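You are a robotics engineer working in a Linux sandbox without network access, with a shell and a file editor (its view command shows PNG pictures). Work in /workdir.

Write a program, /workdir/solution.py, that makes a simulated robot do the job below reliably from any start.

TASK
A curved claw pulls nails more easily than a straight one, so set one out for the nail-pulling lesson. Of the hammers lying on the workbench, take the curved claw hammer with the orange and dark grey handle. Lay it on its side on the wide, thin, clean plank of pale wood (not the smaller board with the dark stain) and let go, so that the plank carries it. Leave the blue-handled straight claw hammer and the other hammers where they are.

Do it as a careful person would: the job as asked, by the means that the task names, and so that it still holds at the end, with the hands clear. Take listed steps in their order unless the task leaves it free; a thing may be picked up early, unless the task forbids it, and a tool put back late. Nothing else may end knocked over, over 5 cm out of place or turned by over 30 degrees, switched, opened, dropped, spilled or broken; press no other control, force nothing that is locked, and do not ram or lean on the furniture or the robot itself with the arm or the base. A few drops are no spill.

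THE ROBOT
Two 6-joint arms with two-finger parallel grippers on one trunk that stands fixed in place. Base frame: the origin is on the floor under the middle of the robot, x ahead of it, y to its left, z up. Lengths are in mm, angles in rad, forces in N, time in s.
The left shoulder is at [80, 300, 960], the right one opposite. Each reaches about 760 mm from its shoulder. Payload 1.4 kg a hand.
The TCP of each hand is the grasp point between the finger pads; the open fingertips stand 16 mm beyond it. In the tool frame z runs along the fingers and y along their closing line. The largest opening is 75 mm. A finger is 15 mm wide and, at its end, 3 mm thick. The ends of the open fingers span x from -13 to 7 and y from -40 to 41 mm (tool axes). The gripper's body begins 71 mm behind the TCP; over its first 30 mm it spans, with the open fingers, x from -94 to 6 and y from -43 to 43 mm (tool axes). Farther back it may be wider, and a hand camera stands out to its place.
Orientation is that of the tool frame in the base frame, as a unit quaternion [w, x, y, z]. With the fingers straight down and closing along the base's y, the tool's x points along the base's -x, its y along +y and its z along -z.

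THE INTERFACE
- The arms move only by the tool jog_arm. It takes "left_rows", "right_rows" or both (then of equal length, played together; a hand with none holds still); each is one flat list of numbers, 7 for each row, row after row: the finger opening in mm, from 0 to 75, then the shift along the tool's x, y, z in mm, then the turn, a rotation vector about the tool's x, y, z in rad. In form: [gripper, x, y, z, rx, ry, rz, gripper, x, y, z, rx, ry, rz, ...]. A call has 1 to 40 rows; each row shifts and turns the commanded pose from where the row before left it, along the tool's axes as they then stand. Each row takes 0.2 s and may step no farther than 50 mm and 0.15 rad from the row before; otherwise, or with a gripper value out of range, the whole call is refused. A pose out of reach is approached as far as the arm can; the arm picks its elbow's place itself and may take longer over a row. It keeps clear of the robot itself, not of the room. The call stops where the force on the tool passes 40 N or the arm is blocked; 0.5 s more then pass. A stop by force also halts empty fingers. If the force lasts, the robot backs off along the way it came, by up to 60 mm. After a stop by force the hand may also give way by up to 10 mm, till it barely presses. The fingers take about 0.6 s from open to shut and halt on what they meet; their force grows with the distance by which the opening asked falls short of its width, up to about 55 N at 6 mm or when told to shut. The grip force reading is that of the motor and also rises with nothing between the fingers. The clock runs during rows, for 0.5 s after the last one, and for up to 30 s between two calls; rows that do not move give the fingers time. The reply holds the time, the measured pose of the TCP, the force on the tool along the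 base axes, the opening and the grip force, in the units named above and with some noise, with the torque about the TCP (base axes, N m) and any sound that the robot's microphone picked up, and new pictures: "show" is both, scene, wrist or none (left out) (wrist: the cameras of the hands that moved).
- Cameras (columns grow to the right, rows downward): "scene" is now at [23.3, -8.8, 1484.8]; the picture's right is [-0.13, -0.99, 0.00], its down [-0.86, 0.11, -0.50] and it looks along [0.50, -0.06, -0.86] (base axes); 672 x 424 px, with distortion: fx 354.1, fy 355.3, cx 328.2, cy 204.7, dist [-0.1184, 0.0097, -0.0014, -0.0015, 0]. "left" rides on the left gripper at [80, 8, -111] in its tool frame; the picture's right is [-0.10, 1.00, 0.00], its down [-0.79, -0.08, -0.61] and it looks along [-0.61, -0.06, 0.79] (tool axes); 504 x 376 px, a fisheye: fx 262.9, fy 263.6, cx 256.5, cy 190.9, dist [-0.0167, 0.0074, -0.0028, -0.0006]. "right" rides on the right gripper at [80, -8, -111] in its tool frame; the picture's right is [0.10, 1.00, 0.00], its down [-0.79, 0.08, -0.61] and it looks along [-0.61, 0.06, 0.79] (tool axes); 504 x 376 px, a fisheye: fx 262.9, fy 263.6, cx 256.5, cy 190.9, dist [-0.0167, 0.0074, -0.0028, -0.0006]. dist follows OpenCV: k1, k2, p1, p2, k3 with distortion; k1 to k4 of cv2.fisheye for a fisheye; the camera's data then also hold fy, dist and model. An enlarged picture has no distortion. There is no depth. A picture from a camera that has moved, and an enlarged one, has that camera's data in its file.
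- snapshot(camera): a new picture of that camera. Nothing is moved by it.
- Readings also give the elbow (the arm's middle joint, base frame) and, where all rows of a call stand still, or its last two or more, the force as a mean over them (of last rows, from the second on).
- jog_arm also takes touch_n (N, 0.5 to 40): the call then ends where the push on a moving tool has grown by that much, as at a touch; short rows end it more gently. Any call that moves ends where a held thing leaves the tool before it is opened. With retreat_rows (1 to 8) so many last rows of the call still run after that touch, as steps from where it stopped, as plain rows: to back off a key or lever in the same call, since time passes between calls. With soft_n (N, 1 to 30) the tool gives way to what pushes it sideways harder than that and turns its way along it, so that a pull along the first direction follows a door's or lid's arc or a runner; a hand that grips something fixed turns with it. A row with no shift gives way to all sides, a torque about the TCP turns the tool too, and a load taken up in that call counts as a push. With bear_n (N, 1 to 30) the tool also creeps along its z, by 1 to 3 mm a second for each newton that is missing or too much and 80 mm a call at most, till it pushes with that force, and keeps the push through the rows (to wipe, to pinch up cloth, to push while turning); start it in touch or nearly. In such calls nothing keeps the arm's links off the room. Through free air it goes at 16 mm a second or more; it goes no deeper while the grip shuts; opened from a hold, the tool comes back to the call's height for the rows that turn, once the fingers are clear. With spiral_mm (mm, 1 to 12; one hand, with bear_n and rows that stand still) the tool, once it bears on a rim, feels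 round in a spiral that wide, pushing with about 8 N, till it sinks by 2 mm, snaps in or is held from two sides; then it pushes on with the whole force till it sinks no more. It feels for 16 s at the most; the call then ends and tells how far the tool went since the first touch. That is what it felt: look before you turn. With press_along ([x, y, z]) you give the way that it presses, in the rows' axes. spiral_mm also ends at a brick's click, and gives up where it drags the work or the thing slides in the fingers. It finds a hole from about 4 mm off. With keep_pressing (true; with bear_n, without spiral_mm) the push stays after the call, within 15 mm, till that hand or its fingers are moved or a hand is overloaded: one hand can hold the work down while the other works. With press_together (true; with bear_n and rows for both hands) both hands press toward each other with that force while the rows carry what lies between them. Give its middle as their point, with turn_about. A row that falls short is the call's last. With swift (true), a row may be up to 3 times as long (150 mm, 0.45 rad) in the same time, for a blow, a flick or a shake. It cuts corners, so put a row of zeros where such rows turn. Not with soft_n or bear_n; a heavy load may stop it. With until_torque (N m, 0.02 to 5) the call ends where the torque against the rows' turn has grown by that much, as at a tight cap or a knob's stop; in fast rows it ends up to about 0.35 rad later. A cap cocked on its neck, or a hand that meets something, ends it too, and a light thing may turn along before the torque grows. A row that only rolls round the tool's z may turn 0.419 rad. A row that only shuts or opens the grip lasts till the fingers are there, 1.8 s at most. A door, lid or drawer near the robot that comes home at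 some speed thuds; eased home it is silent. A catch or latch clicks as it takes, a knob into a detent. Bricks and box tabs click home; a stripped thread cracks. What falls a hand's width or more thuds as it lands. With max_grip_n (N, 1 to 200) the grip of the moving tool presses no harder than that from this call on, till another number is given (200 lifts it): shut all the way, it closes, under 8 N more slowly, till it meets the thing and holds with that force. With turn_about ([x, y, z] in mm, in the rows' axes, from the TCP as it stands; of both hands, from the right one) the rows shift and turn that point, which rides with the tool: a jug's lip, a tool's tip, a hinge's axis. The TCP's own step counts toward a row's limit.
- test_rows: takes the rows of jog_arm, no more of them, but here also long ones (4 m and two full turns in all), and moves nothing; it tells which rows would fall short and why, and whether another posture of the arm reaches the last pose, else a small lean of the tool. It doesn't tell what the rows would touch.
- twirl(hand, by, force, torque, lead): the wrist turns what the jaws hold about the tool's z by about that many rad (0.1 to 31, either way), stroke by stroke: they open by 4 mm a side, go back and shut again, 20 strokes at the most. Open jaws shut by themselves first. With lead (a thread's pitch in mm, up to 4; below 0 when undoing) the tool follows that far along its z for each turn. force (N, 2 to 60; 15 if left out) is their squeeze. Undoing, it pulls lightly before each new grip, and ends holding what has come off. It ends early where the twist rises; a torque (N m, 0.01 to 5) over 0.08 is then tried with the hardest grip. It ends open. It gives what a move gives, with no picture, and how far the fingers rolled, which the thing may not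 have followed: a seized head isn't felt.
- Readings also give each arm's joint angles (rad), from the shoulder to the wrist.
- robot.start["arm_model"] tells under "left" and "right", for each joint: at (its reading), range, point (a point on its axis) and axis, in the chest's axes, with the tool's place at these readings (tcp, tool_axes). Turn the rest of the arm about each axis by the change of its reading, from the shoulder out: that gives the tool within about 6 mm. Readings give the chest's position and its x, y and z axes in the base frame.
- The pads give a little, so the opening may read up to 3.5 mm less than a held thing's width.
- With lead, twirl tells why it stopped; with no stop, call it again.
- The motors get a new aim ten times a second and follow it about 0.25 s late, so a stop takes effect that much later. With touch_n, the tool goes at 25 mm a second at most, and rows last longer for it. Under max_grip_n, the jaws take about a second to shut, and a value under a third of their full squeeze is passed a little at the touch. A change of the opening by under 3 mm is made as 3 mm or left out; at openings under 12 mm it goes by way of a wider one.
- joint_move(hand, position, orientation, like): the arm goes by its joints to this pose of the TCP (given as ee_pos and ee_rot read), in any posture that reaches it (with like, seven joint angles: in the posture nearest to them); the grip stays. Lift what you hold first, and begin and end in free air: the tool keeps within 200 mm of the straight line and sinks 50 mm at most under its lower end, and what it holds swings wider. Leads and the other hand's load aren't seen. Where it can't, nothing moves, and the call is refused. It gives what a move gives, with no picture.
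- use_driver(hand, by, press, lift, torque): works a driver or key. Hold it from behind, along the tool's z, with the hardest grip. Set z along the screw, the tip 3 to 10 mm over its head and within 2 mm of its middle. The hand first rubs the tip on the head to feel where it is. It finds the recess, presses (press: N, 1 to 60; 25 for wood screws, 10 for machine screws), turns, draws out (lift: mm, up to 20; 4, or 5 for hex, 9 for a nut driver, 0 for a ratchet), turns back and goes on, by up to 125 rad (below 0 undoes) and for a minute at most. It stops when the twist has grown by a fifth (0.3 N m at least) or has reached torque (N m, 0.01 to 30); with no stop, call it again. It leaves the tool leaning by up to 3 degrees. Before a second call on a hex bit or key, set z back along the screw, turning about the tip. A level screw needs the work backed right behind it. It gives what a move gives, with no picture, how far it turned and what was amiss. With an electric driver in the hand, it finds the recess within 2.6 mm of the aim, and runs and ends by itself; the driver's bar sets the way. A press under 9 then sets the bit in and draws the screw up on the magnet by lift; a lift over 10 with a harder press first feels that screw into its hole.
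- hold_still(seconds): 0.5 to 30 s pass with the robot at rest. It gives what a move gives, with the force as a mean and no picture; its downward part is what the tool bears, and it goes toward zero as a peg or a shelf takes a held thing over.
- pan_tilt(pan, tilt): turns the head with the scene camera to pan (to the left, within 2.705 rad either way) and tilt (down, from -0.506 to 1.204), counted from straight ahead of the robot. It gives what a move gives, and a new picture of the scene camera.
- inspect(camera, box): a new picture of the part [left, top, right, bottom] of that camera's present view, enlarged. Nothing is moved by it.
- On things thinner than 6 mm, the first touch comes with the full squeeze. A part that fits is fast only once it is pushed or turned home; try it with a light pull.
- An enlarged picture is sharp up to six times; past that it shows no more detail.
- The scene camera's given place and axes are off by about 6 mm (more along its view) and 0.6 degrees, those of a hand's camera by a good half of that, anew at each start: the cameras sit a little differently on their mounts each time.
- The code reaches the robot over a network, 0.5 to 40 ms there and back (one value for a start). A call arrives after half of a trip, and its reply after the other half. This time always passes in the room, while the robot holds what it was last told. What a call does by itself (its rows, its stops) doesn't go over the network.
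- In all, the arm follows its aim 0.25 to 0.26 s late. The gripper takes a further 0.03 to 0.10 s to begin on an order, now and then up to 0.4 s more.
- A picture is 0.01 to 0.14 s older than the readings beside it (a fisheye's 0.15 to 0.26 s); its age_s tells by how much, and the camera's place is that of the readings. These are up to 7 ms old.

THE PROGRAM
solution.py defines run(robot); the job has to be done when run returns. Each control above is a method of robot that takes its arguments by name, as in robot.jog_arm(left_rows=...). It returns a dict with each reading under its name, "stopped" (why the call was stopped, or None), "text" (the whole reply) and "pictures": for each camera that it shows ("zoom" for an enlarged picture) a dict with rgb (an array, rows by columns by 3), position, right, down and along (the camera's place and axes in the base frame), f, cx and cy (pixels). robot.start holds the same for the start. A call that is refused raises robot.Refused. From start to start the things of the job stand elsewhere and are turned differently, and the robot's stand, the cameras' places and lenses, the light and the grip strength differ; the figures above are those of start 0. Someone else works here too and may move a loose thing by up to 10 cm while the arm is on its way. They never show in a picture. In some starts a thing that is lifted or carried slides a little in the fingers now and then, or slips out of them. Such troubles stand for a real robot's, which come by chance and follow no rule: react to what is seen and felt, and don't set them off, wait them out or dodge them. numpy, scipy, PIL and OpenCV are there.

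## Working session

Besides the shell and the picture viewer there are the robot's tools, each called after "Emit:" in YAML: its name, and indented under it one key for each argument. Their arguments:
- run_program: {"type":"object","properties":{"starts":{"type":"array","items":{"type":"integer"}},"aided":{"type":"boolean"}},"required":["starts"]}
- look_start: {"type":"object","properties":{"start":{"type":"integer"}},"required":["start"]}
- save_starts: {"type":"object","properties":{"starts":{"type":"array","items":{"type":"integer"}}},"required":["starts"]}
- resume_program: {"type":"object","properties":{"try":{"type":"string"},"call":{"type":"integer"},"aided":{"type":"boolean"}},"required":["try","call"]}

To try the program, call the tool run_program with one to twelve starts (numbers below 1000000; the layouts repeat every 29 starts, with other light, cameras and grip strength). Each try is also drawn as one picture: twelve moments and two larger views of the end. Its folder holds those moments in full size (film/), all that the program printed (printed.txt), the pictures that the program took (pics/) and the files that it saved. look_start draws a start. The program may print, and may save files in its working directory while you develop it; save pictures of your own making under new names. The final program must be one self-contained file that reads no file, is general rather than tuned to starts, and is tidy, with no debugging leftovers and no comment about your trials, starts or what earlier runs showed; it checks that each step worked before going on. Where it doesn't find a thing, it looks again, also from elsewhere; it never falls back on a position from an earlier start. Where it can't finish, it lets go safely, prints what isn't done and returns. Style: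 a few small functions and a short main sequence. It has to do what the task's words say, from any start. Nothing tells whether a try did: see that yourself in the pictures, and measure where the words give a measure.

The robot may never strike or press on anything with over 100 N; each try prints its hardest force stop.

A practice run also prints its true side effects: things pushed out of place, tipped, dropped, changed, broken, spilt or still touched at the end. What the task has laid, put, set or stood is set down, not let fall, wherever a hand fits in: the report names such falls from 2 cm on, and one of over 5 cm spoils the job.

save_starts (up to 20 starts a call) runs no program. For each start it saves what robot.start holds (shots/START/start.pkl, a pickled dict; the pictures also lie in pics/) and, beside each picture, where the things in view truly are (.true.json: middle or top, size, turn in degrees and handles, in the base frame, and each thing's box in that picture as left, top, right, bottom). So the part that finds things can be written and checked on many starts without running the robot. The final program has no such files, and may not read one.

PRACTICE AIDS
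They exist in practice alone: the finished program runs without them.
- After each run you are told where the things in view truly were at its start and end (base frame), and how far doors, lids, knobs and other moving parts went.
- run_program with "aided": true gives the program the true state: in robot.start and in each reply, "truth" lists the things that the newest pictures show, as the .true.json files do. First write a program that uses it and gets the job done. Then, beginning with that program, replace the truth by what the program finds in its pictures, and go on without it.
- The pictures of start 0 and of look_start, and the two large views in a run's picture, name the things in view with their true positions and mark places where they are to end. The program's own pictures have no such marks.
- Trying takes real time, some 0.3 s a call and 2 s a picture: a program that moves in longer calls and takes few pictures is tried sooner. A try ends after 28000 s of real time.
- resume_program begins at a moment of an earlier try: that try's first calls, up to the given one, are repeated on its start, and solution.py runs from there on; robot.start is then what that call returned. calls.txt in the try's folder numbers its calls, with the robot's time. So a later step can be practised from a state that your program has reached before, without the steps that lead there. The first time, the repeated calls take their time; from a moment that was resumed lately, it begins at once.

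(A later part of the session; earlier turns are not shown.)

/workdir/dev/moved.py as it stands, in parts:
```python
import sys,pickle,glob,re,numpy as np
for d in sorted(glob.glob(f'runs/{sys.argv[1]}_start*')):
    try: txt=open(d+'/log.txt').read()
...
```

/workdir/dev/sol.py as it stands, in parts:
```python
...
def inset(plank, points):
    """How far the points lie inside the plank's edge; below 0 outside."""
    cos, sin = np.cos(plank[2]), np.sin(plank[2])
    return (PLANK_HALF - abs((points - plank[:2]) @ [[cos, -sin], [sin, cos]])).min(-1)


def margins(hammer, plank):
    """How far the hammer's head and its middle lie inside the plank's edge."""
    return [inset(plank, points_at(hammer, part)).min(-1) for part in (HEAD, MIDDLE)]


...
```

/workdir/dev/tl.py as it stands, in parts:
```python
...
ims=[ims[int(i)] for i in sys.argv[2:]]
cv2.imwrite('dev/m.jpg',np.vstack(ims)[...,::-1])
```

Emit:
run_program:
  starts: [116,117,118,119,120,121,122,123,124,125]

```text
start 116: the program ran to its end; ended at 107 s after 50 calls; force stops 0; side effects: none; picture: runs/017_start116/film.png
truly, at the start (base frame, mm): orange curved claw hammer middle [667.0, -181.0, 894.0], turned -90.0 degrees; thin plank middle [654.0, 64.0, 886.0], turned 146.0 degrees; blue straight claw hammer middle [656.0, -384.0, 895.0], turned -90.0 degrees; gripping tool drawer middle [629.0, 390.0, 746.0], slid to 0.0 (shut 0.0, open 360.0); measuring tool drawer middle [629.0, -110.0, 746.0], slid to 0.0 (shut 0.0, open 360.0); tack tray middle [710.0, 400.0, 891.0], turned -90.0 degrees; bench scale tare button middle [644.0, 575.0, 899.0], slid to -0.0 (shut 0.0, open 2.0)
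truly, at the end (base frame, mm): orange curved claw hammer middle [682.0, 23.0, 905.0], turned -129.0 degrees; thin plank middle [654.0, 64.0, 886.0], turned 146.0 degrees; blue straight claw hammer middle [656.0, -384.0, 895.0], turned -90.0 degrees; bench scale tare button middle [644.0, 575.0, 899.0], slid to -0.0 (shut 0.0, open 2.0)
truly, parts that move: gripping tool drawer slides from 0 (shut) to 360 (open) mm: 0 at the start, 0 to 0 on the way, 0 at the end; measuring tool drawer slides from 0 (shut) to 360 (open) mm: 0 at the start, 0 to 0 on the way, 0 at the end; bench scale tare button slides from 0 (shut) to 2 (open) mm: -0 at the start, -0 to -0 on the way, -0 at the end
Done: the hammer lies on the plank.

start 117: the program ran to its end; ended at 132 s after 57 calls; force stops 0; side effects: none; picture: runs/017_start117/film.png
truly, at the start (base frame, mm): orange curved claw hammer middle [667.0, -131.0, 894.0], turned -90.0 degrees; thin plank middle [636.0, 190.0, 886.0], turned -101.0 degrees; blue straight claw hammer middle [656.0, -334.0, 895.0], turned -90.0 degrees; gripping tool drawer middle [629.0, 440.0, 746.0], slid to 0.0 (shut 0.0, open 360.0); measuring tool drawer middle [629.0, -60.0, 746.0], slid to 0.0 (shut 0.0, open 360.0); tack tray middle [710.0, 450.0, 891.0], turned -90.0 degrees; finishing tool drawer middle [629.0, -560.0, 746.0], slid to 0.0 (shut 0.0, open 360.0)
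truly, at the end (base frame, mm): orange curved claw hammer middle [652.0, 152.0, 905.0], turned -163.0 degrees; thin plank middle [636.0, 190.0, 886.0], turned -101.0 degrees; blue straight claw hammer middle [656.0, -334.0, 895.0], turned -90.0 degrees; oil dish middle [545.0, -765.0, 894.0], turned -90.0 degrees
truly, parts that move: gripping tool drawer slides from 0 (shut) to 360 (open) mm: 0 at the start, 0 to 0 on the way, 0 at the end; measuring tool drawer slides from 0 (shut) to 360 (open) mm: 0 at the start, 0 to 0 on the way, 0 at the end; finishing tool drawer slides from 0 (shut) to 360 (open) mm: 0 at the start, 0 to 0 on the way, 0 at the end; bench scale tare button slides from 0 (shut) to 2 (open) mm: -0 at the start, -0 to -0 on the way, -0 at the end
The hammer may have been moved; looking again.
Done: the hammer lies on the plank.

start 118: the program ran to its end; ended at 113 s after 53 calls; force stops 0; side effects: none; picture: runs/017_start118/film.png
truly, at the start (base frame, mm): orange curved claw hammer middle [617.0, -131.0, 894.0], turned -90.0 degrees; thin plank middle [469.0, 107.0, 886.0], turned 124.0 degrees; blue straight claw hammer middle [606.0, -334.0, 895.0], turned -90.0 degrees; gripping tool drawer middle [579.0, 440.0, 746.0], slid to 0.0 (shut 0.0, open 360.0); tack tray middle [660.0, 450.0, 891.0], turned -90.0 degrees; measuring tool drawer middle [579.0, -60.0, 746.0], slid to 0.0 (shut 0.0, open 360.0); finishing tool drawer middle [579.0, -560.0, 746.0], slid to 0.0 (shut 0.0, open 360.0); bench scale tare button middle [594.0, 625.0, 899.0], slid to -0.0 (shut 0.0, open 2.0)
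truly, at the end (base frame, mm): orange curved claw hammer middle [492.0, 64.0, 905.0], turned -145.0 degrees; thin plank middle [469.0, 107.0, 886.0], turned 125.0 degrees; blue straight claw hammer middle [606.0, -334.0, 895.0], turned -90.0 degrees; oil dish middle [495.0, -765.0, 894.0], turned -90.0 degrees; bench scale tare button middle [594.0, 625.0, 899.0], slid to -0.0 (shut 0.0, open 2.0); sanding block middle [405.0, -860.0, 895.0], turned -78.0 degrees; gripping tool drawer middle [579.0, 440.0, 746.0], slid to 0.0 (shut 0.0, open 360.0)
truly, parts that move: gripping tool drawer slides from 0 (shut) to 360 (open) mm: 0 at the start, 0 to 0 on the way, 0 at the end; measuring tool drawer slides from 0 (shut) to 360 (open) mm: 0 at the start, 0 to 0 on the way, 0 at the end; finishing tool drawer slides from 0 (shut) to 360 (open) mm: 0 at the start, 0 to 0 on the way, 0 at the end; bench scale tare button slides from 0 (shut) to 2 (open) mm: -0 at the start, -0 to -0 on the way, -0 at the end
Done: the hammer lies on the plank.

start 119: the program ran to its end; ended at 60 s after 26 calls; force stops 0; side effects: none; picture: runs/017_start119/film.png
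truly, at the start (base frame, mm): orange curved claw hammer middle [617.0, -131.0, 894.0], turned -90.0 degrees; thin plank middle [438.0, 149.0, 886.0], turned -125.0 degrees; blue straight claw hammer middle [606.0, -334.0, 895.0], turned -90.0 degrees; gripping tool drawer middle [579.0, 440.0, 746.0], slid to 0.0 (shut 0.0, open 360.0); tack tray middle [660.0, 450.0, 891.0], turned -90.0 degrees; measuring tool drawer middle [579.0, -60.0, 746.0], slid to 0.0 (shut 0.0, open 360.0); finishing tool drawer middle [579.0, -560.0, 746.0], slid to 0.0 (shut 0.0, open 360.0); bench scale tare button middle [594.0, 625.0, 899.0], slid to -0.0 (shut 0.0, open 2.0)
truly, at the end (base frame, mm): orange curved claw hammer middle [458.0, 200.0, 905.0], turned -36.0 degrees; thin plank middle [438.0, 149.0, 886.0], turned -125.0 degrees; blue straight claw hammer middle [606.0, -334.0, 895.0], turned -90.0 degrees; oil dish middle [495.0, -765.0, 894.0], turned -90.0 degrees; bench scale tare button middle [594.0, 625.0, 899.0], slid to -0.0 (shut 0.0, open 2.0); sanding block middle [405.0, -860.0, 895.0], turned -78.0 degrees; gripping tool drawer middle [579.0, 440.0, 746.0], slid to 0.0 (shut 0.0, open 360.0)
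truly, parts that move: gripping tool drawer slides from 0 (shut) to 360 (open) mm: 0 at the start, 0 to 0 on the way, 0 at the end; measuring tool drawer slides from 0 (shut) to 360 (open) mm: 0 at the start, 0 to 0 on the way, 0 at the end; finishing tool drawer slides from 0 (shut) to 360 (open) mm: 0 at the start, 0 to 0 on the way, 0 at the end; bench scale tare button slides from 0 (shut) to 2 (open) mm: -0 at the start, -0 to -0 on the way, -0 at the end
Done: the hammer lies on the plank.

start 120: the program ran to its end; ended at 127 s after 56 calls; force stops 0; side effects: none; picture: runs/017_start120/film.png
truly, at the start (base frame, mm): orange curved claw hammer middle [617.0, -131.0, 894.0], turned -90.0 degrees; thin plank middle [623.0, 107.0, 886.0], turned 113.0 degrees; blue straight claw hammer middle [606.0, -334.0, 895.0], turned -90.0 degrees; gripping tool drawer middle [579.0, 440.0, 746.0], slid to 0.0 (shut 0.0, open 360.0); tack tray middle [660.0, 450.0, 891.0], turned -90.0 degrees; measuring tool drawer middle [579.0, -60.0, 746.0], slid to 0.0 (shut 0.0, open 360.0); finishing tool drawer middle [579.0, -560.0, 746.0], slid to 0.0 (shut 0.0, open 360.0); bench scale tare button middle [594.0, 625.0, 899.0], slid to -0.0 (shut 0.0, open 2.0)
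truly, at the end (base frame, mm): orange curved claw hammer middle [622.0, 66.0, 905.0], turned -158.0 degrees; thin plank middle [623.0, 107.0, 886.0], turned 113.0 degrees; blue straight claw hammer middle [606.0, -334.0, 895.0], turned -90.0 degrees; bench scale tare button middle [594.0, 625.0, 899.0], slid to -0.0 (shut 0.0, open 2.0); oil dish middle [495.0, -765.0, 894.0], turned -90.0 degrees; sanding block middle [405.0, -860.0, 895.0], turned -78.0 degrees; gripping tool drawer middle [579.0, 440.0, 746.0], slid to 0.0 (shut 0.0, open 360.0); finishing tool drawer middle [579.0, -560.0, 746.0], slid to 0.0 (shut 0.0, open 360.0); tack tray middle [660.0, 450.0, 891.0], turned -90.0 degrees
truly, parts that move: gripping tool drawer slides from 0 (shut) to 360 (open) mm: 0 at the start, 0 to 0 on the way, 0 at the end; measuring tool drawer slides from 0 (shut) to 360 (open) mm: 0 at the start, 0 to 0 on the way, 0 at the end; finishing tool drawer slides from 0 (shut) to 360 (open) mm: 0 at the start, 0 to 0 on the way, 0 at the end; bench scale tare button slides from 0 (shut) to 2 (open) mm: -0 at the start, -0 to -0 on the way, -0 at the end
The hammer may have been moved; looking again.
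Done: the hammer lies on the plank.

start 121: the program ran to its end; ended at 59 s after 28 calls; force stops 0; side effects: none; picture: runs/017_start121/film.png
truly, at the start (base frame, mm): orange curved claw hammer middle [617.0, -181.0, 894.0], turned -90.0 degrees; thin plank middle [533.0, 57.0, 886.0], turned 17.0 degrees; blue straight claw hammer middle [606.0, -384.0, 895.0], turned -90.0 degrees; gripping tool drawer middle [579.0, 390.0, 746.0], slid to 0.0 (shut 0.0, open 360.0); measuring tool drawer middle [579.0, -110.0, 746.0], slid to 0.0 (shut 0.0, open 360.0); tack tray middle [660.0, 400.0, 891.0], turned -90.0 degrees; bench scale tare button middle [594.0, 575.0, 899.0], slid to -0.0 (shut 0.0, open 2.0); finishing tool drawer middle [579.0, -610.0, 746.0], slid to 0.0 (shut 0.0, open 360.0)
truly, at the end (base frame, mm): orange curved claw hammer middle [574.0, 62.0, 905.0], turned -74.0 degrees; thin plank middle [533.0, 57.0, 886.0], turned 17.0 degrees; blue straight claw hammer middle [606.0, -384.0, 895.0], turned -90.0 degrees; bench scale tare button middle [594.0, 575.0, 899.0], slid to -0.0 (shut 0.0, open 2.0)
truly, parts that move: gripping tool drawer slides from 0 (shut) to 360 (open) mm: 0 at the start, 0 to 0 on the way, 0 at the end; measuring tool drawer slides from 0 (shut) to 360 (open) mm: 0 at the start, 0 to 0 on the way, 0 at the end; bench scale tare button slides from 0 (shut) to 2 (open) mm: -0 at the start, -0 to -0 on the way, -0 at the end; finishing tool drawer slides from 0 (shut) to 360 (open) mm: 0 at the start, 0 to 0 on the way, 0 at the end
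Done: the hammer lies on the plank.

start 122: the program ran to its end; ended at 59 s after 28 calls; force stops 0; side effects: none; picture: runs/017_start122/film.png
truly, at the start (base frame, mm): orange curved claw hammer middle [667.0, -231.0, 894.0], turned -90.0 degrees; thin plank middle [518.0, 54.0, 886.0], turned -171.0 degrees; blue straight claw hammer middle [656.0, -434.0, 895.0], turned -90.0 degrees; gripping tool drawer middle [629.0, 340.0, 746.0], slid to 0.0 (shut 0.0, open 360.0); measuring tool drawer middle [629.0, -160.0, 746.0], slid to 0.0 (shut 0.0, open 360.0); tack tray middle [710.0, 350.0, 891.0], turned -90.0 degrees; bench scale tare button middle [644.0, 525.0, 899.0], slid to -0.0 (shut 0.0, open 2.0)
truly, at the end (base frame, mm): orange curved claw hammer middle [558.0, 55.0, 905.0], turned -81.0 degrees; thin plank middle [518.0, 54.0, 886.0], turned -171.0 degrees; blue straight claw hammer middle [656.0, -434.0, 895.0], turned -90.0 degrees; bench scale tare button middle [644.0, 525.0, 899.0], slid to -0.0 (shut 0.0, open 2.0)
truly, parts that move: gripping tool drawer slides from 0 (shut) to 360 (open) mm: 0 at the start, 0 to 0 on the way, 0 at the end; measuring tool drawer slides from 0 (shut) to 360 (open) mm: 0 at the start, 0 to 0 on the way, 0 at the end; bench scale tare button slides from 0 (shut) to 2 (open) mm: -0 at the start, -0 to -0 on the way, -0 at the end
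Done: the hammer lies on the plank.

start 123: the program ran to its end; ended at 58 s after 25 calls; force stops 0; side effects: none; picture: runs/017_start123/film.png
truly, at the start (base frame, mm): orange curved claw hammer middle [617.0, -231.0, 894.0], turned -90.0 degrees; thin plank middle [464.0, 104.0, 886.0], turned 48.0 degrees; blue straight claw hammer middle [606.0, -434.0, 895.0], turned -90.0 degrees; gripping tool drawer middle [579.0, 340.0, 746.0], slid to 0.0 (shut 0.0, open 360.0); measuring tool drawer middle [579.0, -160.0, 746.0], slid to 0.0 (shut 0.0, open 360.0); tack tray middle [660.0, 350.0, 891.0], turned -90.0 degrees; bench scale tare button middle [594.0, 525.0, 899.0], slid to -0.0 (shut 0.0, open 2.0)
truly, at the end (base frame, mm): orange curved claw hammer middle [484.0, 152.0, 905.0], turned -43.0 degrees; thin plank middle [464.0, 104.0, 886.0], turned 48.0 degrees; blue straight claw hammer middle [606.0, -434.0, 895.0], turned -90.0 degrees; bench scale tare button middle [594.0, 525.0, 899.0], slid to -0.0 (shut 0.0, open 2.0)
truly, parts that move: gripping tool drawer slides from 0 (shut) to 360 (open) mm: 0 at the start, 0 to 0 on the way, 0 at the end; measuring tool drawer slides from 0 (shut) to 360 (open) mm: 0 at the start, 0 to 0 on the way, 0 at the end; bench scale tare button slides from 0 (shut) to 2 (open) mm: -0 at the start, -0 to -0 on the way, -0 at the end
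Done: the hammer lies on the plank.

start 124: the program ran to its end; ended at 62 s after 27 calls; force stops 0; side effects: none; picture: runs/017_start124/film.png
truly, at the start (base frame, mm): orange curved claw hammer middle [617.0, -181.0, 894.0], turned -90.0 degrees; thin plank middle [569.0, 70.0, 886.0], turned -101.0 degrees; blue straight claw hammer middle [606.0, -384.0, 895.0], turned -90.0 degrees; gripping tool drawer middle [579.0, 390.0, 746.0], slid to 0.0 (shut 0.0, open 360.0); measuring tool drawer middle [579.0, -110.0, 746.0], slid to 0.0 (shut 0.0, open 360.0); tack tray middle [660.0, 400.0, 891.0], turned -90.0 degrees; bench scale tare button middle [594.0, 575.0, 899.0], slid to -0.0 (shut 0.0, open 2.0); finishing tool drawer middle [579.0, -610.0, 746.0], slid to 0.0 (shut 0.0, open 360.0)
truly, at the end (base frame, mm): orange curved claw hammer middle [587.0, 113.0, 905.0], turned -23.0 degrees; thin plank middle [569.0, 70.0, 886.0], turned -101.0 degrees; blue straight claw hammer middle [606.0, -384.0, 895.0], turned -90.0 degrees; bench scale tare button middle [594.0, 575.0, 899.0], slid to -0.0 (shut 0.0, open 2.0); gripping tool drawer middle [579.0, 390.0, 746.0], slid to 0.0 (shut 0.0, open 360.0); oil dish middle [495.0, -815.0, 894.0], turned -90.0 degrees
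truly, parts that move: gripping tool drawer slides from 0 (shut) to 360 (open) mm: 0 at the start, 0 to 0 on the way, 0 at the end; measuring tool drawer slides from 0 (shut) to 360 (open) mm: 0 at the start, 0 to 0 on the way, 0 at the end; bench scale tare button slides from 0 (shut) to 2 (open) mm: -0 at the start, -0 to -0 on the way, -0 at the end; finishing tool drawer slides from 0 (shut) to 360 (open) mm: 0 at the start, 0 to 0 on the way, 0 at the end
Done: the hammer lies on the plank.

start 125: the program ran to its end; ended at 108 s after 48 calls; force stops 0; side effects: none; picture: runs/017_start125/film.png
truly, at the start (base frame, mm): orange curved claw hammer middle [667.0, -181.0, 894.0], turned -90.0 degrees; thin plank middle [558.0, 162.0, 886.0], turned 75.0 degrees; blue straight claw hammer middle [656.0, -384.0, 895.0], turned -90.0 degrees; gripping tool drawer middle [629.0, 390.0, 746.0], slid to 0.0 (shut 0.0, open 360.0); measuring tool drawer middle [629.0, -110.0, 746.0], slid to 0.0 (shut 0.0, open 360.0); tack tray middle [710.0, 400.0, 891.0], turned -90.0 degrees; bench scale tare button middle [644.0, 575.0, 899.0], slid to -0.0 (shut 0.0, open 2.0)
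truly, at the end (base frame, mm): orange curved claw hammer middle [604.0, 108.0, 905.0], turned -170.0 degrees; thin plank middle [558.0, 162.0, 886.0], turned 75.0 degrees; blue straight claw hammer middle [656.0, -384.0, 895.0], turned -90.0 degrees; bench scale tare button middle [644.0, 575.0, 899.0], slid to -0.0 (shut 0.0, open 2.0)
truly, parts that move: gripping tool drawer slides from 0 (shut) to 360 (open) mm: 0 at the start, 0 to 0 on the way, 0 at the end; measuring tool drawer slides from 0 (shut) to 360 (open) mm: 0 at the start, 0 to 0 on the way, 0 at the end; bench scale tare button slides from 0 (shut) to 2 (open) mm: -0 at the start, -0 to -0 on the way, -0 at the end
Done: the hammer lies on the plank.
```

```bash
cd /workdir; ls runs/017_start116/film; cat > dev/fin.py <<'E'
import sys,glob; sys.path.insert(0,'dev')
from sol import *
ims=[]
for d in sorted(glob.glob(f'runs/{sys.argv[1]}_start*')):
    im=cv2.imread(d+'/film.png')[400:600,960:1280]
    im=cv2.resize(im[10:150,10:310],None,fx=1.4,fy=1.4); cv2.putText(im,d.split('start')[1],(4,190),0,.6,(0,255,255),2); ims.append(im)
while len(ims)%3: ims.append(ims[0]*0)
cv2.imwrite('dev/m.jpg',np.vstack([np.hstack(ims[k:k+3]) for k in range(0,len(ims),3)]))
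for a in sys.argv[2:]:
    s,x,y,t,px,py,pt=map(float,a.split(',')); yaw=np.radians(t+90)
    H=np.array([x-86.5*np.cos(yaw),y-86.5*np.sin(yaw),yaw]); P=np.array([px,py,np.radians(pt)])
    print(int(s),'head/middle/balance inside',np.round(margins(H,P)),round(inset(P,H[:2])),end=' | ')
E
python3 dev/fin.py 017 116,682,23,-129,654,64,146 117,652,152,-163,636,190,-101 118,492,64,-145,469,107,125 119,458,200,-36,438,149,-125 120,622,66,-158,623,107,113 121,574,62,-74,533,57,17 122,558,55,-81,518,54,-171 123,484,152,-43,464,104,48 124,587,113,-23,569,70,-101 125,604,108,-170,558,162,75
```

```text
00_0s.png
01_9s.png
02_21s.png
03_27s.png
04_35s.png
05_48s.png
06_64s.png
07_75s.png
08_85s.png
09_91s.png
10_106s.png
11_107s.png
116 head/middle/balance inside [20. 72.] 79 | 117 head/middle/balance inside [-11.  67.] 72 | 118 head/middle/balance inside [24. 84.] 84 | 119 head/middle/balance inside [15. 77.] 76 | 120 head/middle/balance inside [15. 73.] 75 | 121 head/middle/balance inside [18. 83.] 84 | 122 head/middle/balance inside [18. 85.] 85 | 123 head/middle/balance inside [11. 73.] 71 | 124 head/middle/balance inside [12. 81.] 81 | 125 head/middle/balance inside [11. 32.] 68 | 
```

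View /workdir/dev/m.jpg

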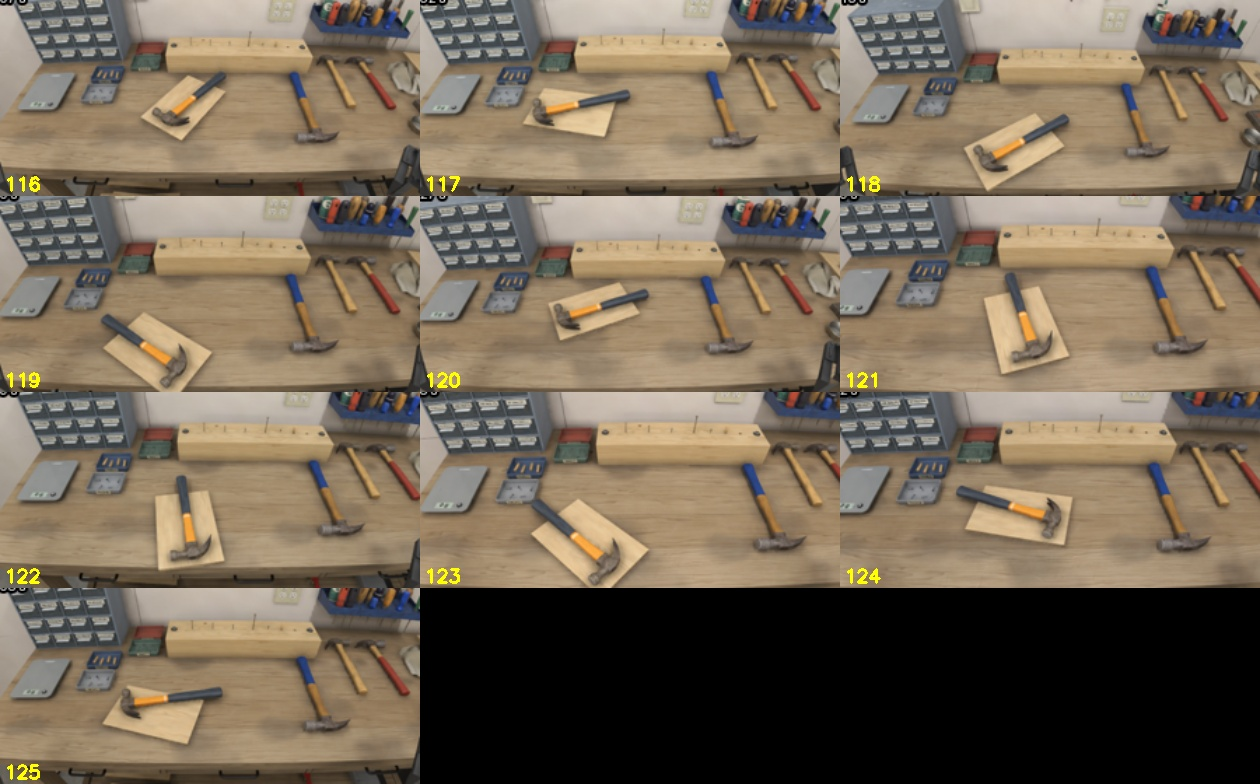

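Emit:
run_program:
  starts: [126,127,128,129,130,131,132,133,134,135]

```text
start 126: the program ran to its end; ended at 107 s after 53 calls; force stops 0; side effects: none; picture: runs/018_start126/film.png
truly, at the start (base frame, mm): orange curved claw hammer middle [617.0, -131.0, 894.0], turned -90.0 degrees; thin plank middle [456.0, 170.0, 886.0], turned -13.0 degrees; blue straight claw hammer middle [606.0, -334.0, 895.0], turned -90.0 degrees; gripping tool drawer middle [579.0, 440.0, 746.0], slid to 0.0 (shut 0.0, open 360.0); tack tray middle [660.0, 450.0, 891.0], turned -90.0 degrees; measuring tool drawer middle [579.0, -60.0, 746.0], slid to 0.0 (shut 0.0, open 360.0); bench scale tare button middle [594.0, 625.0, 899.0], slid to -0.0 (shut 0.0, open 2.0); finishing tool drawer middle [579.0, -560.0, 746.0], slid to 0.0 (shut 0.0, open 360.0)
truly, at the end (base frame, mm): orange curved claw hammer middle [491.0, 144.0, 905.0], turned -104.0 degrees; thin plank middle [456.0, 170.0, 886.0], turned -13.0 degrees; blue straight claw hammer middle [606.0, -334.0, 895.0], turned -90.0 degrees; oil dish middle [495.0, -765.0, 894.0], turned -90.0 degrees; bench scale tare button middle [594.0, 625.0, 899.0], slid to -0.0 (shut 0.0, open 2.0); gripping tool drawer middle [579.0, 440.0, 746.0], slid to 0.0 (shut 0.0, open 360.0); tack tray middle [660.0, 450.0, 891.0], turned -90.0 degrees
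truly, parts that move: gripping tool drawer slides from 0 (shut) to 360 (open) mm: 0 at the start, 0 to 0 on the way, 0 at the end; measuring tool drawer slides from 0 (shut) to 360 (open) mm: 0 at the start, 0 to 0 on the way, 0 at the end; bench scale tare button slides from 0 (shut) to 2 (open) mm: -0 at the start, -0 to -0 on the way, -0 at the end; finishing tool drawer slides from 0 (shut) to 360 (open) mm: 0 at the start, 0 to 0 on the way, 0 at the end
Done: the hammer lies on the plank.

start 127: the program ran to its end; ended at 111 s after 54 calls; force stops 0; side effects: none; picture: runs/018_start127/film.png
truly, at the start (base frame, mm): orange curved claw hammer middle [617.0, -231.0, 894.0], turned -90.0 degrees; thin plank middle [606.0, 178.0, 886.0], turned 2.0 degrees; blue straight claw hammer middle [606.0, -434.0, 895.0], turned -90.0 degrees; gripping tool drawer middle [579.0, 340.0, 746.0], slid to 0.0 (shut 0.0, open 360.0); measuring tool drawer middle [579.0, -160.0, 746.0], slid to 0.0 (shut 0.0, open 360.0); tack tray middle [660.0, 350.0, 891.0], turned -90.0 degrees; bench scale tare button middle [594.0, 525.0, 899.0], slid to -0.0 (shut 0.0, open 2.0)
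truly, at the end (base frame, mm): orange curved claw hammer middle [625.0, 136.0, 905.0], turned -120.0 degrees; thin plank middle [606.0, 178.0, 886.0], turned 2.0 degrees; blue straight claw hammer middle [606.0, -434.0, 895.0], turned -90.0 degrees; bench scale tare button middle [594.0, 525.0, 899.0], slid to -0.0 (shut 0.0, open 2.0)
truly, parts that move: gripping tool drawer slides from 0 (shut) to 360 (open) mm: 0 at the start, 0 to 0 on the way, 0 at the end; measuring tool drawer slides from 0 (shut) to 360 (open) mm: 0 at the start, 0 to 0 on the way, 0 at the end; bench scale tare button slides from 0 (shut) to 2 (open) mm: -0 at the start, -0 to -0 on the way, -0 at the end
Done: the hammer lies on the plank.

start 128: the program ran to its end; ended at 60 s after 28 calls; force stops 0; side effects: none; picture: runs/018_start128/film.png
truly, at the start (base frame, mm): orange curved claw hammer middle [617.0, -131.0, 894.0], turned -90.0 degrees; thin plank middle [490.0, 115.0, 886.0], turned 6.0 degrees; blue straight claw hammer middle [606.0, -334.0, 895.0], turned -90.0 degrees; gripping tool drawer middle [579.0, 440.0, 746.0], slid to 0.0 (shut 0.0, open 360.0); tack tray middle [660.0, 450.0, 891.0], turned -90.0 degrees; measuring tool drawer middle [579.0, -60.0, 746.0], slid to 0.0 (shut 0.0, open 360.0); finishing tool drawer middle [579.0, -560.0, 746.0], slid to 0.0 (shut 0.0, open 360.0); bench scale tare button middle [594.0, 625.0, 899.0], slid to -0.0 (shut 0.0, open 2.0)
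truly, at the end (base frame, mm): orange curved claw hammer middle [528.0, 108.0, 905.0], turned -85.0 degrees; thin plank middle [490.0, 115.0, 886.0], turned 6.0 degrees; blue straight claw hammer middle [606.0, -334.0, 895.0], turned -90.0 degrees; bench scale tare button middle [594.0, 625.0, 899.0], slid to -0.0 (shut 0.0, open 2.0); oil dish middle [495.0, -765.0, 894.0], turned -90.0 degrees; gripping tool drawer middle [579.0, 440.0, 746.0], slid to 0.0 (shut 0.0, open 360.0); finishing tool drawer middle [579.0, -560.0, 746.0], slid to 0.0 (shut 0.0, open 360.0); tack tray middle [660.0, 450.0, 891.0], turned -90.0 degrees
truly, parts that move: gripping tool drawer slides from 0 (shut) to 360 (open) mm: 0 at the start, 0 to 0 on the way, 0 at the end; measuring tool drawer slides from 0 (shut) to 360 (open) mm: 0 at the start, 0 to 0 on the way, 0 at the end; finishing tool drawer slides from 0 (shut) to 360 (open) mm: 0 at the start, 0 to 0 on the way, 0 at the end; bench scale tare button slides from 0 (shut) to 2 (open) mm: -0 at the start, -0 to -0 on the way, -0 at the end
Done: the hammer lies on the plank.

start 129: the program ran to its end; ended at 57 s after 27 calls; force stops 0; side effects: none; picture: runs/018_start129/film.png
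truly, at the start (base frame, mm): orange curved claw hammer middle [567.0, -181.0, 894.0], turned -90.0 degrees; thin plank middle [467.0, 74.0, 886.0], turned 2.0 degrees; blue straight claw hammer middle [556.0, -384.0, 895.0], turned -90.0 degrees; tack tray middle [610.0, 400.0, 891.0], turned -90.0 degrees; gripping tool drawer middle [529.0, 390.0, 746.0], slid to 0.0 (shut 0.0, open 360.0); bench scale tare button middle [544.0, 575.0, 899.0], slid to -0.0 (shut 0.0, open 2.0); oil dish middle [445.0, -815.0, 894.0], turned -90.0 degrees; finishing tool drawer middle [529.0, -610.0, 746.0], slid to 0.0 (shut 0.0, open 360.0); dowel middle [724.0, 359.0, 889.0], turned 99.0 degrees
truly, at the end (base frame, mm): orange curved claw hammer middle [511.0, 72.0, 905.0], turned -88.0 degrees; thin plank middle [467.0, 74.0, 886.0], turned 2.0 degrees; blue straight claw hammer middle [556.0, -384.0, 895.0], turned -90.0 degrees; bench scale tare button middle [544.0, 575.0, 899.0], slid to -0.0 (shut 0.0, open 2.0); oil dish middle [445.0, -815.0, 894.0], turned -90.0 degrees; tack tray middle [610.0, 400.0, 891.0], turned -90.0 degrees; gripping tool drawer middle [529.0, 390.0, 746.0], slid to 0.0 (shut 0.0, open 360.0); finishing tool drawer middle [529.0, -610.0, 746.0], slid to 0.0 (shut 0.0, open 360.0)
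truly, parts that move: gripping tool drawer slides from 0 (shut) to 360 (open) mm: 0 at the start, 0 to 0 on the way, 0 at the end; bench scale tare button slides from 0 (shut) to 2 (open) mm: -0 at the start, -0 to -0 on the way, -0 at the end; finishing tool drawer slides from 0 (shut) to 360 (open) mm: 0 at the start, 0 to 0 on the way, 0 at the end; measuring tool drawer slides from 0 (shut) to 360 (open) mm: 0 at the start, 0 to 0 on the way, 0 at the end
Done: the hammer lies on the plank.

start 130: the program ran to its end; ended at 62 s after 30 calls; force stops 0; side effects: none; picture: runs/018_start130/film.png
truly, at the start (base frame, mm): orange curved claw hammer middle [617.0, -181.0, 894.0], turned -90.0 degrees; thin plank middle [487.0, 97.0, 886.0], turned -166.0 degrees; blue straight claw hammer middle [606.0, -384.0, 895.0], turned -90.0 degrees; gripping tool drawer middle [579.0, 390.0, 746.0], slid to 0.0 (shut 0.0, open 360.0); measuring tool drawer middle [579.0, -110.0, 746.0], slid to 0.0 (shut 0.0, open 360.0); tack tray middle [660.0, 400.0, 891.0], turned -90.0 degrees; bench scale tare button middle [594.0, 575.0, 899.0], slid to -0.0 (shut 0.0, open 2.0); finishing tool drawer middle [579.0, -610.0, 746.0], slid to 0.0 (shut 0.0, open 360.0)
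truly, at the end (base frame, mm): orange curved claw hammer middle [525.0, 104.0, 905.0], turned -76.0 degrees; thin plank middle [487.0, 97.0, 886.0], turned -166.0 degrees; blue straight claw hammer middle [606.0, -384.0, 895.0], turned -90.0 degrees; bench scale tare button middle [594.0, 575.0, 899.0], slid to -0.0 (shut 0.0, open 2.0); gripping tool drawer middle [579.0, 390.0, 746.0], slid to 0.0 (shut 0.0, open 360.0); oil dish middle [495.0, -815.0, 894.0], turned -90.0 degrees
truly, parts that move: gripping tool drawer slides from 0 (shut) to 360 (open) mm: 0 at the start, 0 to 0 on the way, 0 at the end; measuring tool drawer slides from 0 (shut) to 360 (open) mm: 0 at the start, 0 to 0 on the way, 0 at the end; bench scale tare button slides from 0 (shut) to 2 (open) mm: -0 at the start, -0 to -0 on the way, -0 at the end; finishing tool drawer slides from 0 (shut) to 360 (open) mm: 0 at the start, 0 to 0 on the way, 0 at the end
Done: the hammer lies on the plank.

start 131: the program ran to its end; ended at 104 s after 49 calls; force stops 0; side effects: none; picture: runs/018_start131/film.png
truly, at the start (base frame, mm): orange curved claw hammer middle [617.0, -181.0, 894.0], turned -90.0 degrees; thin plank middle [532.0, 59.0, 886.0], turned 154.0 degrees; blue straight claw hammer middle [606.0, -384.0, 895.0], turned -90.0 degrees; gripping tool drawer middle [579.0, 390.0, 746.0], slid to 0.0 (shut 0.0, open 360.0); measuring tool drawer middle [579.0, -110.0, 746.0], slid to 0.0 (shut 0.0, open 360.0); tack tray middle [660.0, 400.0, 891.0], turned -90.0 degrees; bench scale tare button middle [594.0, 575.0, 899.0], slid to -0.0 (shut 0.0, open 2.0); finishing tool drawer middle [579.0, -610.0, 746.0], slid to 0.0 (shut 0.0, open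 360.0)
truly, at the end (base frame, mm): orange curved claw hammer middle [554.0, 23.0, 905.0], turned -118.0 degrees; thin plank middle [532.0, 59.0, 886.0], turned 153.0 degrees; blue straight claw hammer middle [606.0, -384.0, 895.0], turned -90.0 degrees; bench scale tare button middle [594.0, 575.0, 899.0], slid to -0.0 (shut 0.0, open 2.0); oil dish middle [495.0, -815.0, 894.0], turned -90.0 degrees; gripping tool drawer middle [579.0, 390.0, 746.0], slid to 0.0 (shut 0.0, open 360.0)
truly, parts that move: gripping tool drawer slides from 0 (shut) to 360 (open) mm: 0 at the start, 0 to 0 on the way, 0 at the end; measuring tool drawer slides from 0 (shut) to 360 (open) mm: 0 at the start, 0 to 0 on the way, 0 at the end; bench scale tare button slides from 0 (shut) to 2 (open) mm: -0 at the start, -0 to -0 on the way, -0 at the end; finishing tool drawer slides from 0 (shut) to 360 (open) mm: 0 at the start, 0 to 0 on the way, 0 at the end
Done: the hammer lies on the plank.

start 132: the program ran to its end; ended at 63 s after 29 calls; force stops 0; side effects: none; picture: runs/018_start132/film.png
truly, at the start (base frame, mm): orange curved claw hammer middle [567.0, -131.0, 894.0], turned -90.0 degrees; thin plank middle [541.0, 121.0, 886.0], turned 65.0 degrees; blue straight claw hammer middle [556.0, -334.0, 895.0], turned -90.0 degrees; tack tray middle [610.0, 450.0, 891.0], turned -90.0 degrees; gripping tool drawer middle [529.0, 440.0, 746.0], slid to 0.0 (shut 0.0, open 360.0); oil dish middle [445.0, -765.0, 894.0], turned -90.0 degrees; bench scale tare button middle [544.0, 625.0, 899.0], slid to -0.0 (shut 0.0, open 2.0); finishing tool drawer middle [529.0, -560.0, 746.0], slid to 0.0 (shut 0.0, open 360.0); sanding block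 middle [355.0, -860.0, 895.0], turned -78.0 degrees
truly, at the end (base frame, mm): orange curved claw hammer middle [564.0, 147.0, 905.0], turned -27.0 degrees; thin plank middle [541.0, 121.0, 886.0], turned 64.0 degrees; blue straight claw hammer middle [556.0, -334.0, 895.0], turned -90.0 degrees; bench scale tare button middle [544.0, 625.0, 899.0], slid to -0.0 (shut 0.0, open 2.0); oil dish middle [445.0, -765.0, 894.0], turned -90.0 degrees; gripping tool drawer middle [529.0, 440.0, 746.0], slid to 0.0 (shut 0.0, open 360.0); tack tray middle [610.0, 450.0, 891.0], turned -90.0 degrees; sanding block middle [355.0, -860.0, 895.0], turned -78.0 degrees; finishing tool drawer middle [529.0, -560.0, 746.0], slid to 0.0 (shut 0.0, open 360.0)
truly, parts that move: gripping tool drawer slides from 0 (shut) to 360 (open) mm: 0 at the start, 0 to 0 on the way, 0 at the end; bench scale tare button slides from 0 (shut) to 2 (open) mm: -0 at the start, -0 to -0 on the way, -0 at the end; finishing tool drawer slides from 0 (shut) to 360 (open) mm: 0 at the start, 0 to 0 on the way, 0 at the end; measuring tool drawer slides from 0 (shut) to 360 (open) mm: 0 at the start, 0 to 0 on the way, 0 at the end
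Done: the hammer lies on the plank.

start 133: the program ran to its end; ended at 63 s after 27 calls; force stops 0; side effects: none; picture: runs/018_start133/film.png
truly, at the start (base frame, mm): orange curved claw hammer middle [667.0, -181.0, 894.0], turned -90.0 degrees; thin plank middle [537.0, 52.0, 886.0], turned 92.0 degrees; blue straight claw hammer middle [656.0, -384.0, 895.0], turned -90.0 degrees; gripping tool drawer middle [629.0, 390.0, 746.0], slid to 0.0 (shut 0.0, open 360.0); measuring tool drawer middle [629.0, -110.0, 746.0], slid to 0.0 (shut 0.0, open 360.0); tack tray middle [710.0, 400.0, 891.0], turned -90.0 degrees; bench scale tare button middle [644.0, 575.0, 899.0], slid to -0.0 (shut 0.0, open 2.0)
truly, at the end (base frame, mm): orange curved claw hammer middle [538.0, 87.0, 905.0], turned -9.0 degrees; thin plank middle [537.0, 52.0, 886.0], turned 92.0 degrees; blue straight claw hammer middle [656.0, -384.0, 895.0], turned -90.0 degrees; bench scale tare button middle [644.0, 575.0, 899.0], slid to -0.0 (shut 0.0, open 2.0)
truly, parts that move: gripping tool drawer slides from 0 (shut) to 360 (open) mm: 0 at the start, 0 to 0 on the way, 0 at the end; measuring tool drawer slides from 0 (shut) to 360 (open) mm: 0 at the start, 0 to 0 on the way, 0 at the end; bench scale tare button slides from 0 (shut) to 2 (open) mm: -0 at the start, -0 to -0 on the way, -0 at the end
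Done: the hammer lies on the plank.

start 134: the program ran to its end; ended at 61 s after 27 calls; force stops 0; side effects: none; picture: runs/018_start134/film.png
truly, at the start (base frame, mm): orange curved claw hammer middle [617.0, -181.0, 894.0], turned -90.0 degrees; thin plank middle [498.0, 128.0, 886.0], turned 55.0 degrees; blue straight claw hammer middle [606.0, -384.0, 895.0], turned -90.0 degrees; gripping tool drawer middle [579.0, 390.0, 746.0], slid to 0.0 (shut 0.0, open 360.0); measuring tool drawer middle [579.0, -110.0, 746.0], slid to 0.0 (shut 0.0, open 360.0); tack tray middle [660.0, 400.0, 891.0], turned -90.0 degrees; bench scale tare button middle [594.0, 575.0, 899.0], slid to -0.0 (shut 0.0, open 2.0); finishing tool drawer middle [579.0, -610.0, 746.0], slid to 0.0 (shut 0.0, open 360.0)
truly, at the end (base frame, mm): orange curved claw hammer middle [520.0, 176.0, 905.0], turned -37.0 degrees; thin plank middle [498.0, 128.0, 886.0], turned 55.0 degrees; blue straight claw hammer middle [606.0, -384.0, 895.0], turned -90.0 degrees; bench scale tare button middle [594.0, 575.0, 899.0], slid to -0.0 (shut 0.0, open 2.0); oil dish middle [495.0, -815.0, 894.0], turned -90.0 degrees; gripping tool drawer middle [579.0, 390.0, 746.0], slid to 0.0 (shut 0.0, open 360.0)
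truly, parts that move: gripping tool drawer slides from 0 (shut) to 360 (open) mm: 0 at the start, 0 to 0 on the way, 0 at the end; measuring tool drawer slides from 0 (shut) to 360 (open) mm: 0 at the start, 0 to 0 on the way, 0 at the end; bench scale tare button slides from 0 (shut) to 2 (open) mm: -0 at the start, -0 to -0 on the way, -0 at the end; finishing tool drawer slides from 0 (shut) to 360 (open) mm: 0 at the start, 0 to 0 on the way, 0 at the end
Done: the hammer lies on the plank.

start 135: the program ran to its end; ended at 61 s after 26 calls; force stops 0; side effects: none; picture: runs/018_start135/film.png
truly, at the start (base frame, mm): orange curved claw hammer middle [617.0, -181.0, 894.0], turned -90.0 degrees; thin plank middle [478.0, 70.0, 886.0], turned 80.0 degrees; blue straight claw hammer middle [606.0, -384.0, 895.0], turned -90.0 degrees; gripping tool drawer middle [579.0, 390.0, 746.0], slid to 0.0 (shut 0.0, open 360.0); measuring tool drawer middle [579.0, -110.0, 746.0], slid to 0.0 (shut 0.0, open 360.0); tack tray middle [660.0, 400.0, 891.0], turned -90.0 degrees; bench scale tare button middle [594.0, 575.0, 899.0], slid to -0.0 (shut 0.0, open 2.0); finishing tool drawer middle [579.0, -610.0, 746.0], slid to 0.0 (shut 0.0, open 360.0)
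truly, at the end (base frame, mm): orange curved claw hammer middle [485.0, 116.0, 905.0], turned -11.0 degrees; thin plank middle [478.0, 70.0, 886.0], turned 80.0 degrees; blue straight claw hammer middle [606.0, -384.0, 895.0], turned -90.0 degrees; bench scale tare button middle [594.0, 575.0, 899.0], slid to -0.0 (shut 0.0, open 2.0); oil dish middle [495.0, -815.0, 894.0], turned -90.0 degrees
truly, parts that move: gripping tool drawer slides from 0 (shut) to 360 (open) mm: 0 at the start, 0 to 0 on the way, 0 at the end; measuring tool drawer slides from 0 (shut) to 360 (open) mm: 0 at the start, 0 to 0 on the way, 0 at the end; bench scale tare button slides from 0 (shut) to 2 (open) mm: -0 at the start, -0 to -0 on the way, -0 at the end; finishing tool drawer slides from 0 (shut) to 360 (open) mm: 0 at the start, 0 to 0 on the way, 0 at the end
Done: the hammer lies on the plank.
```

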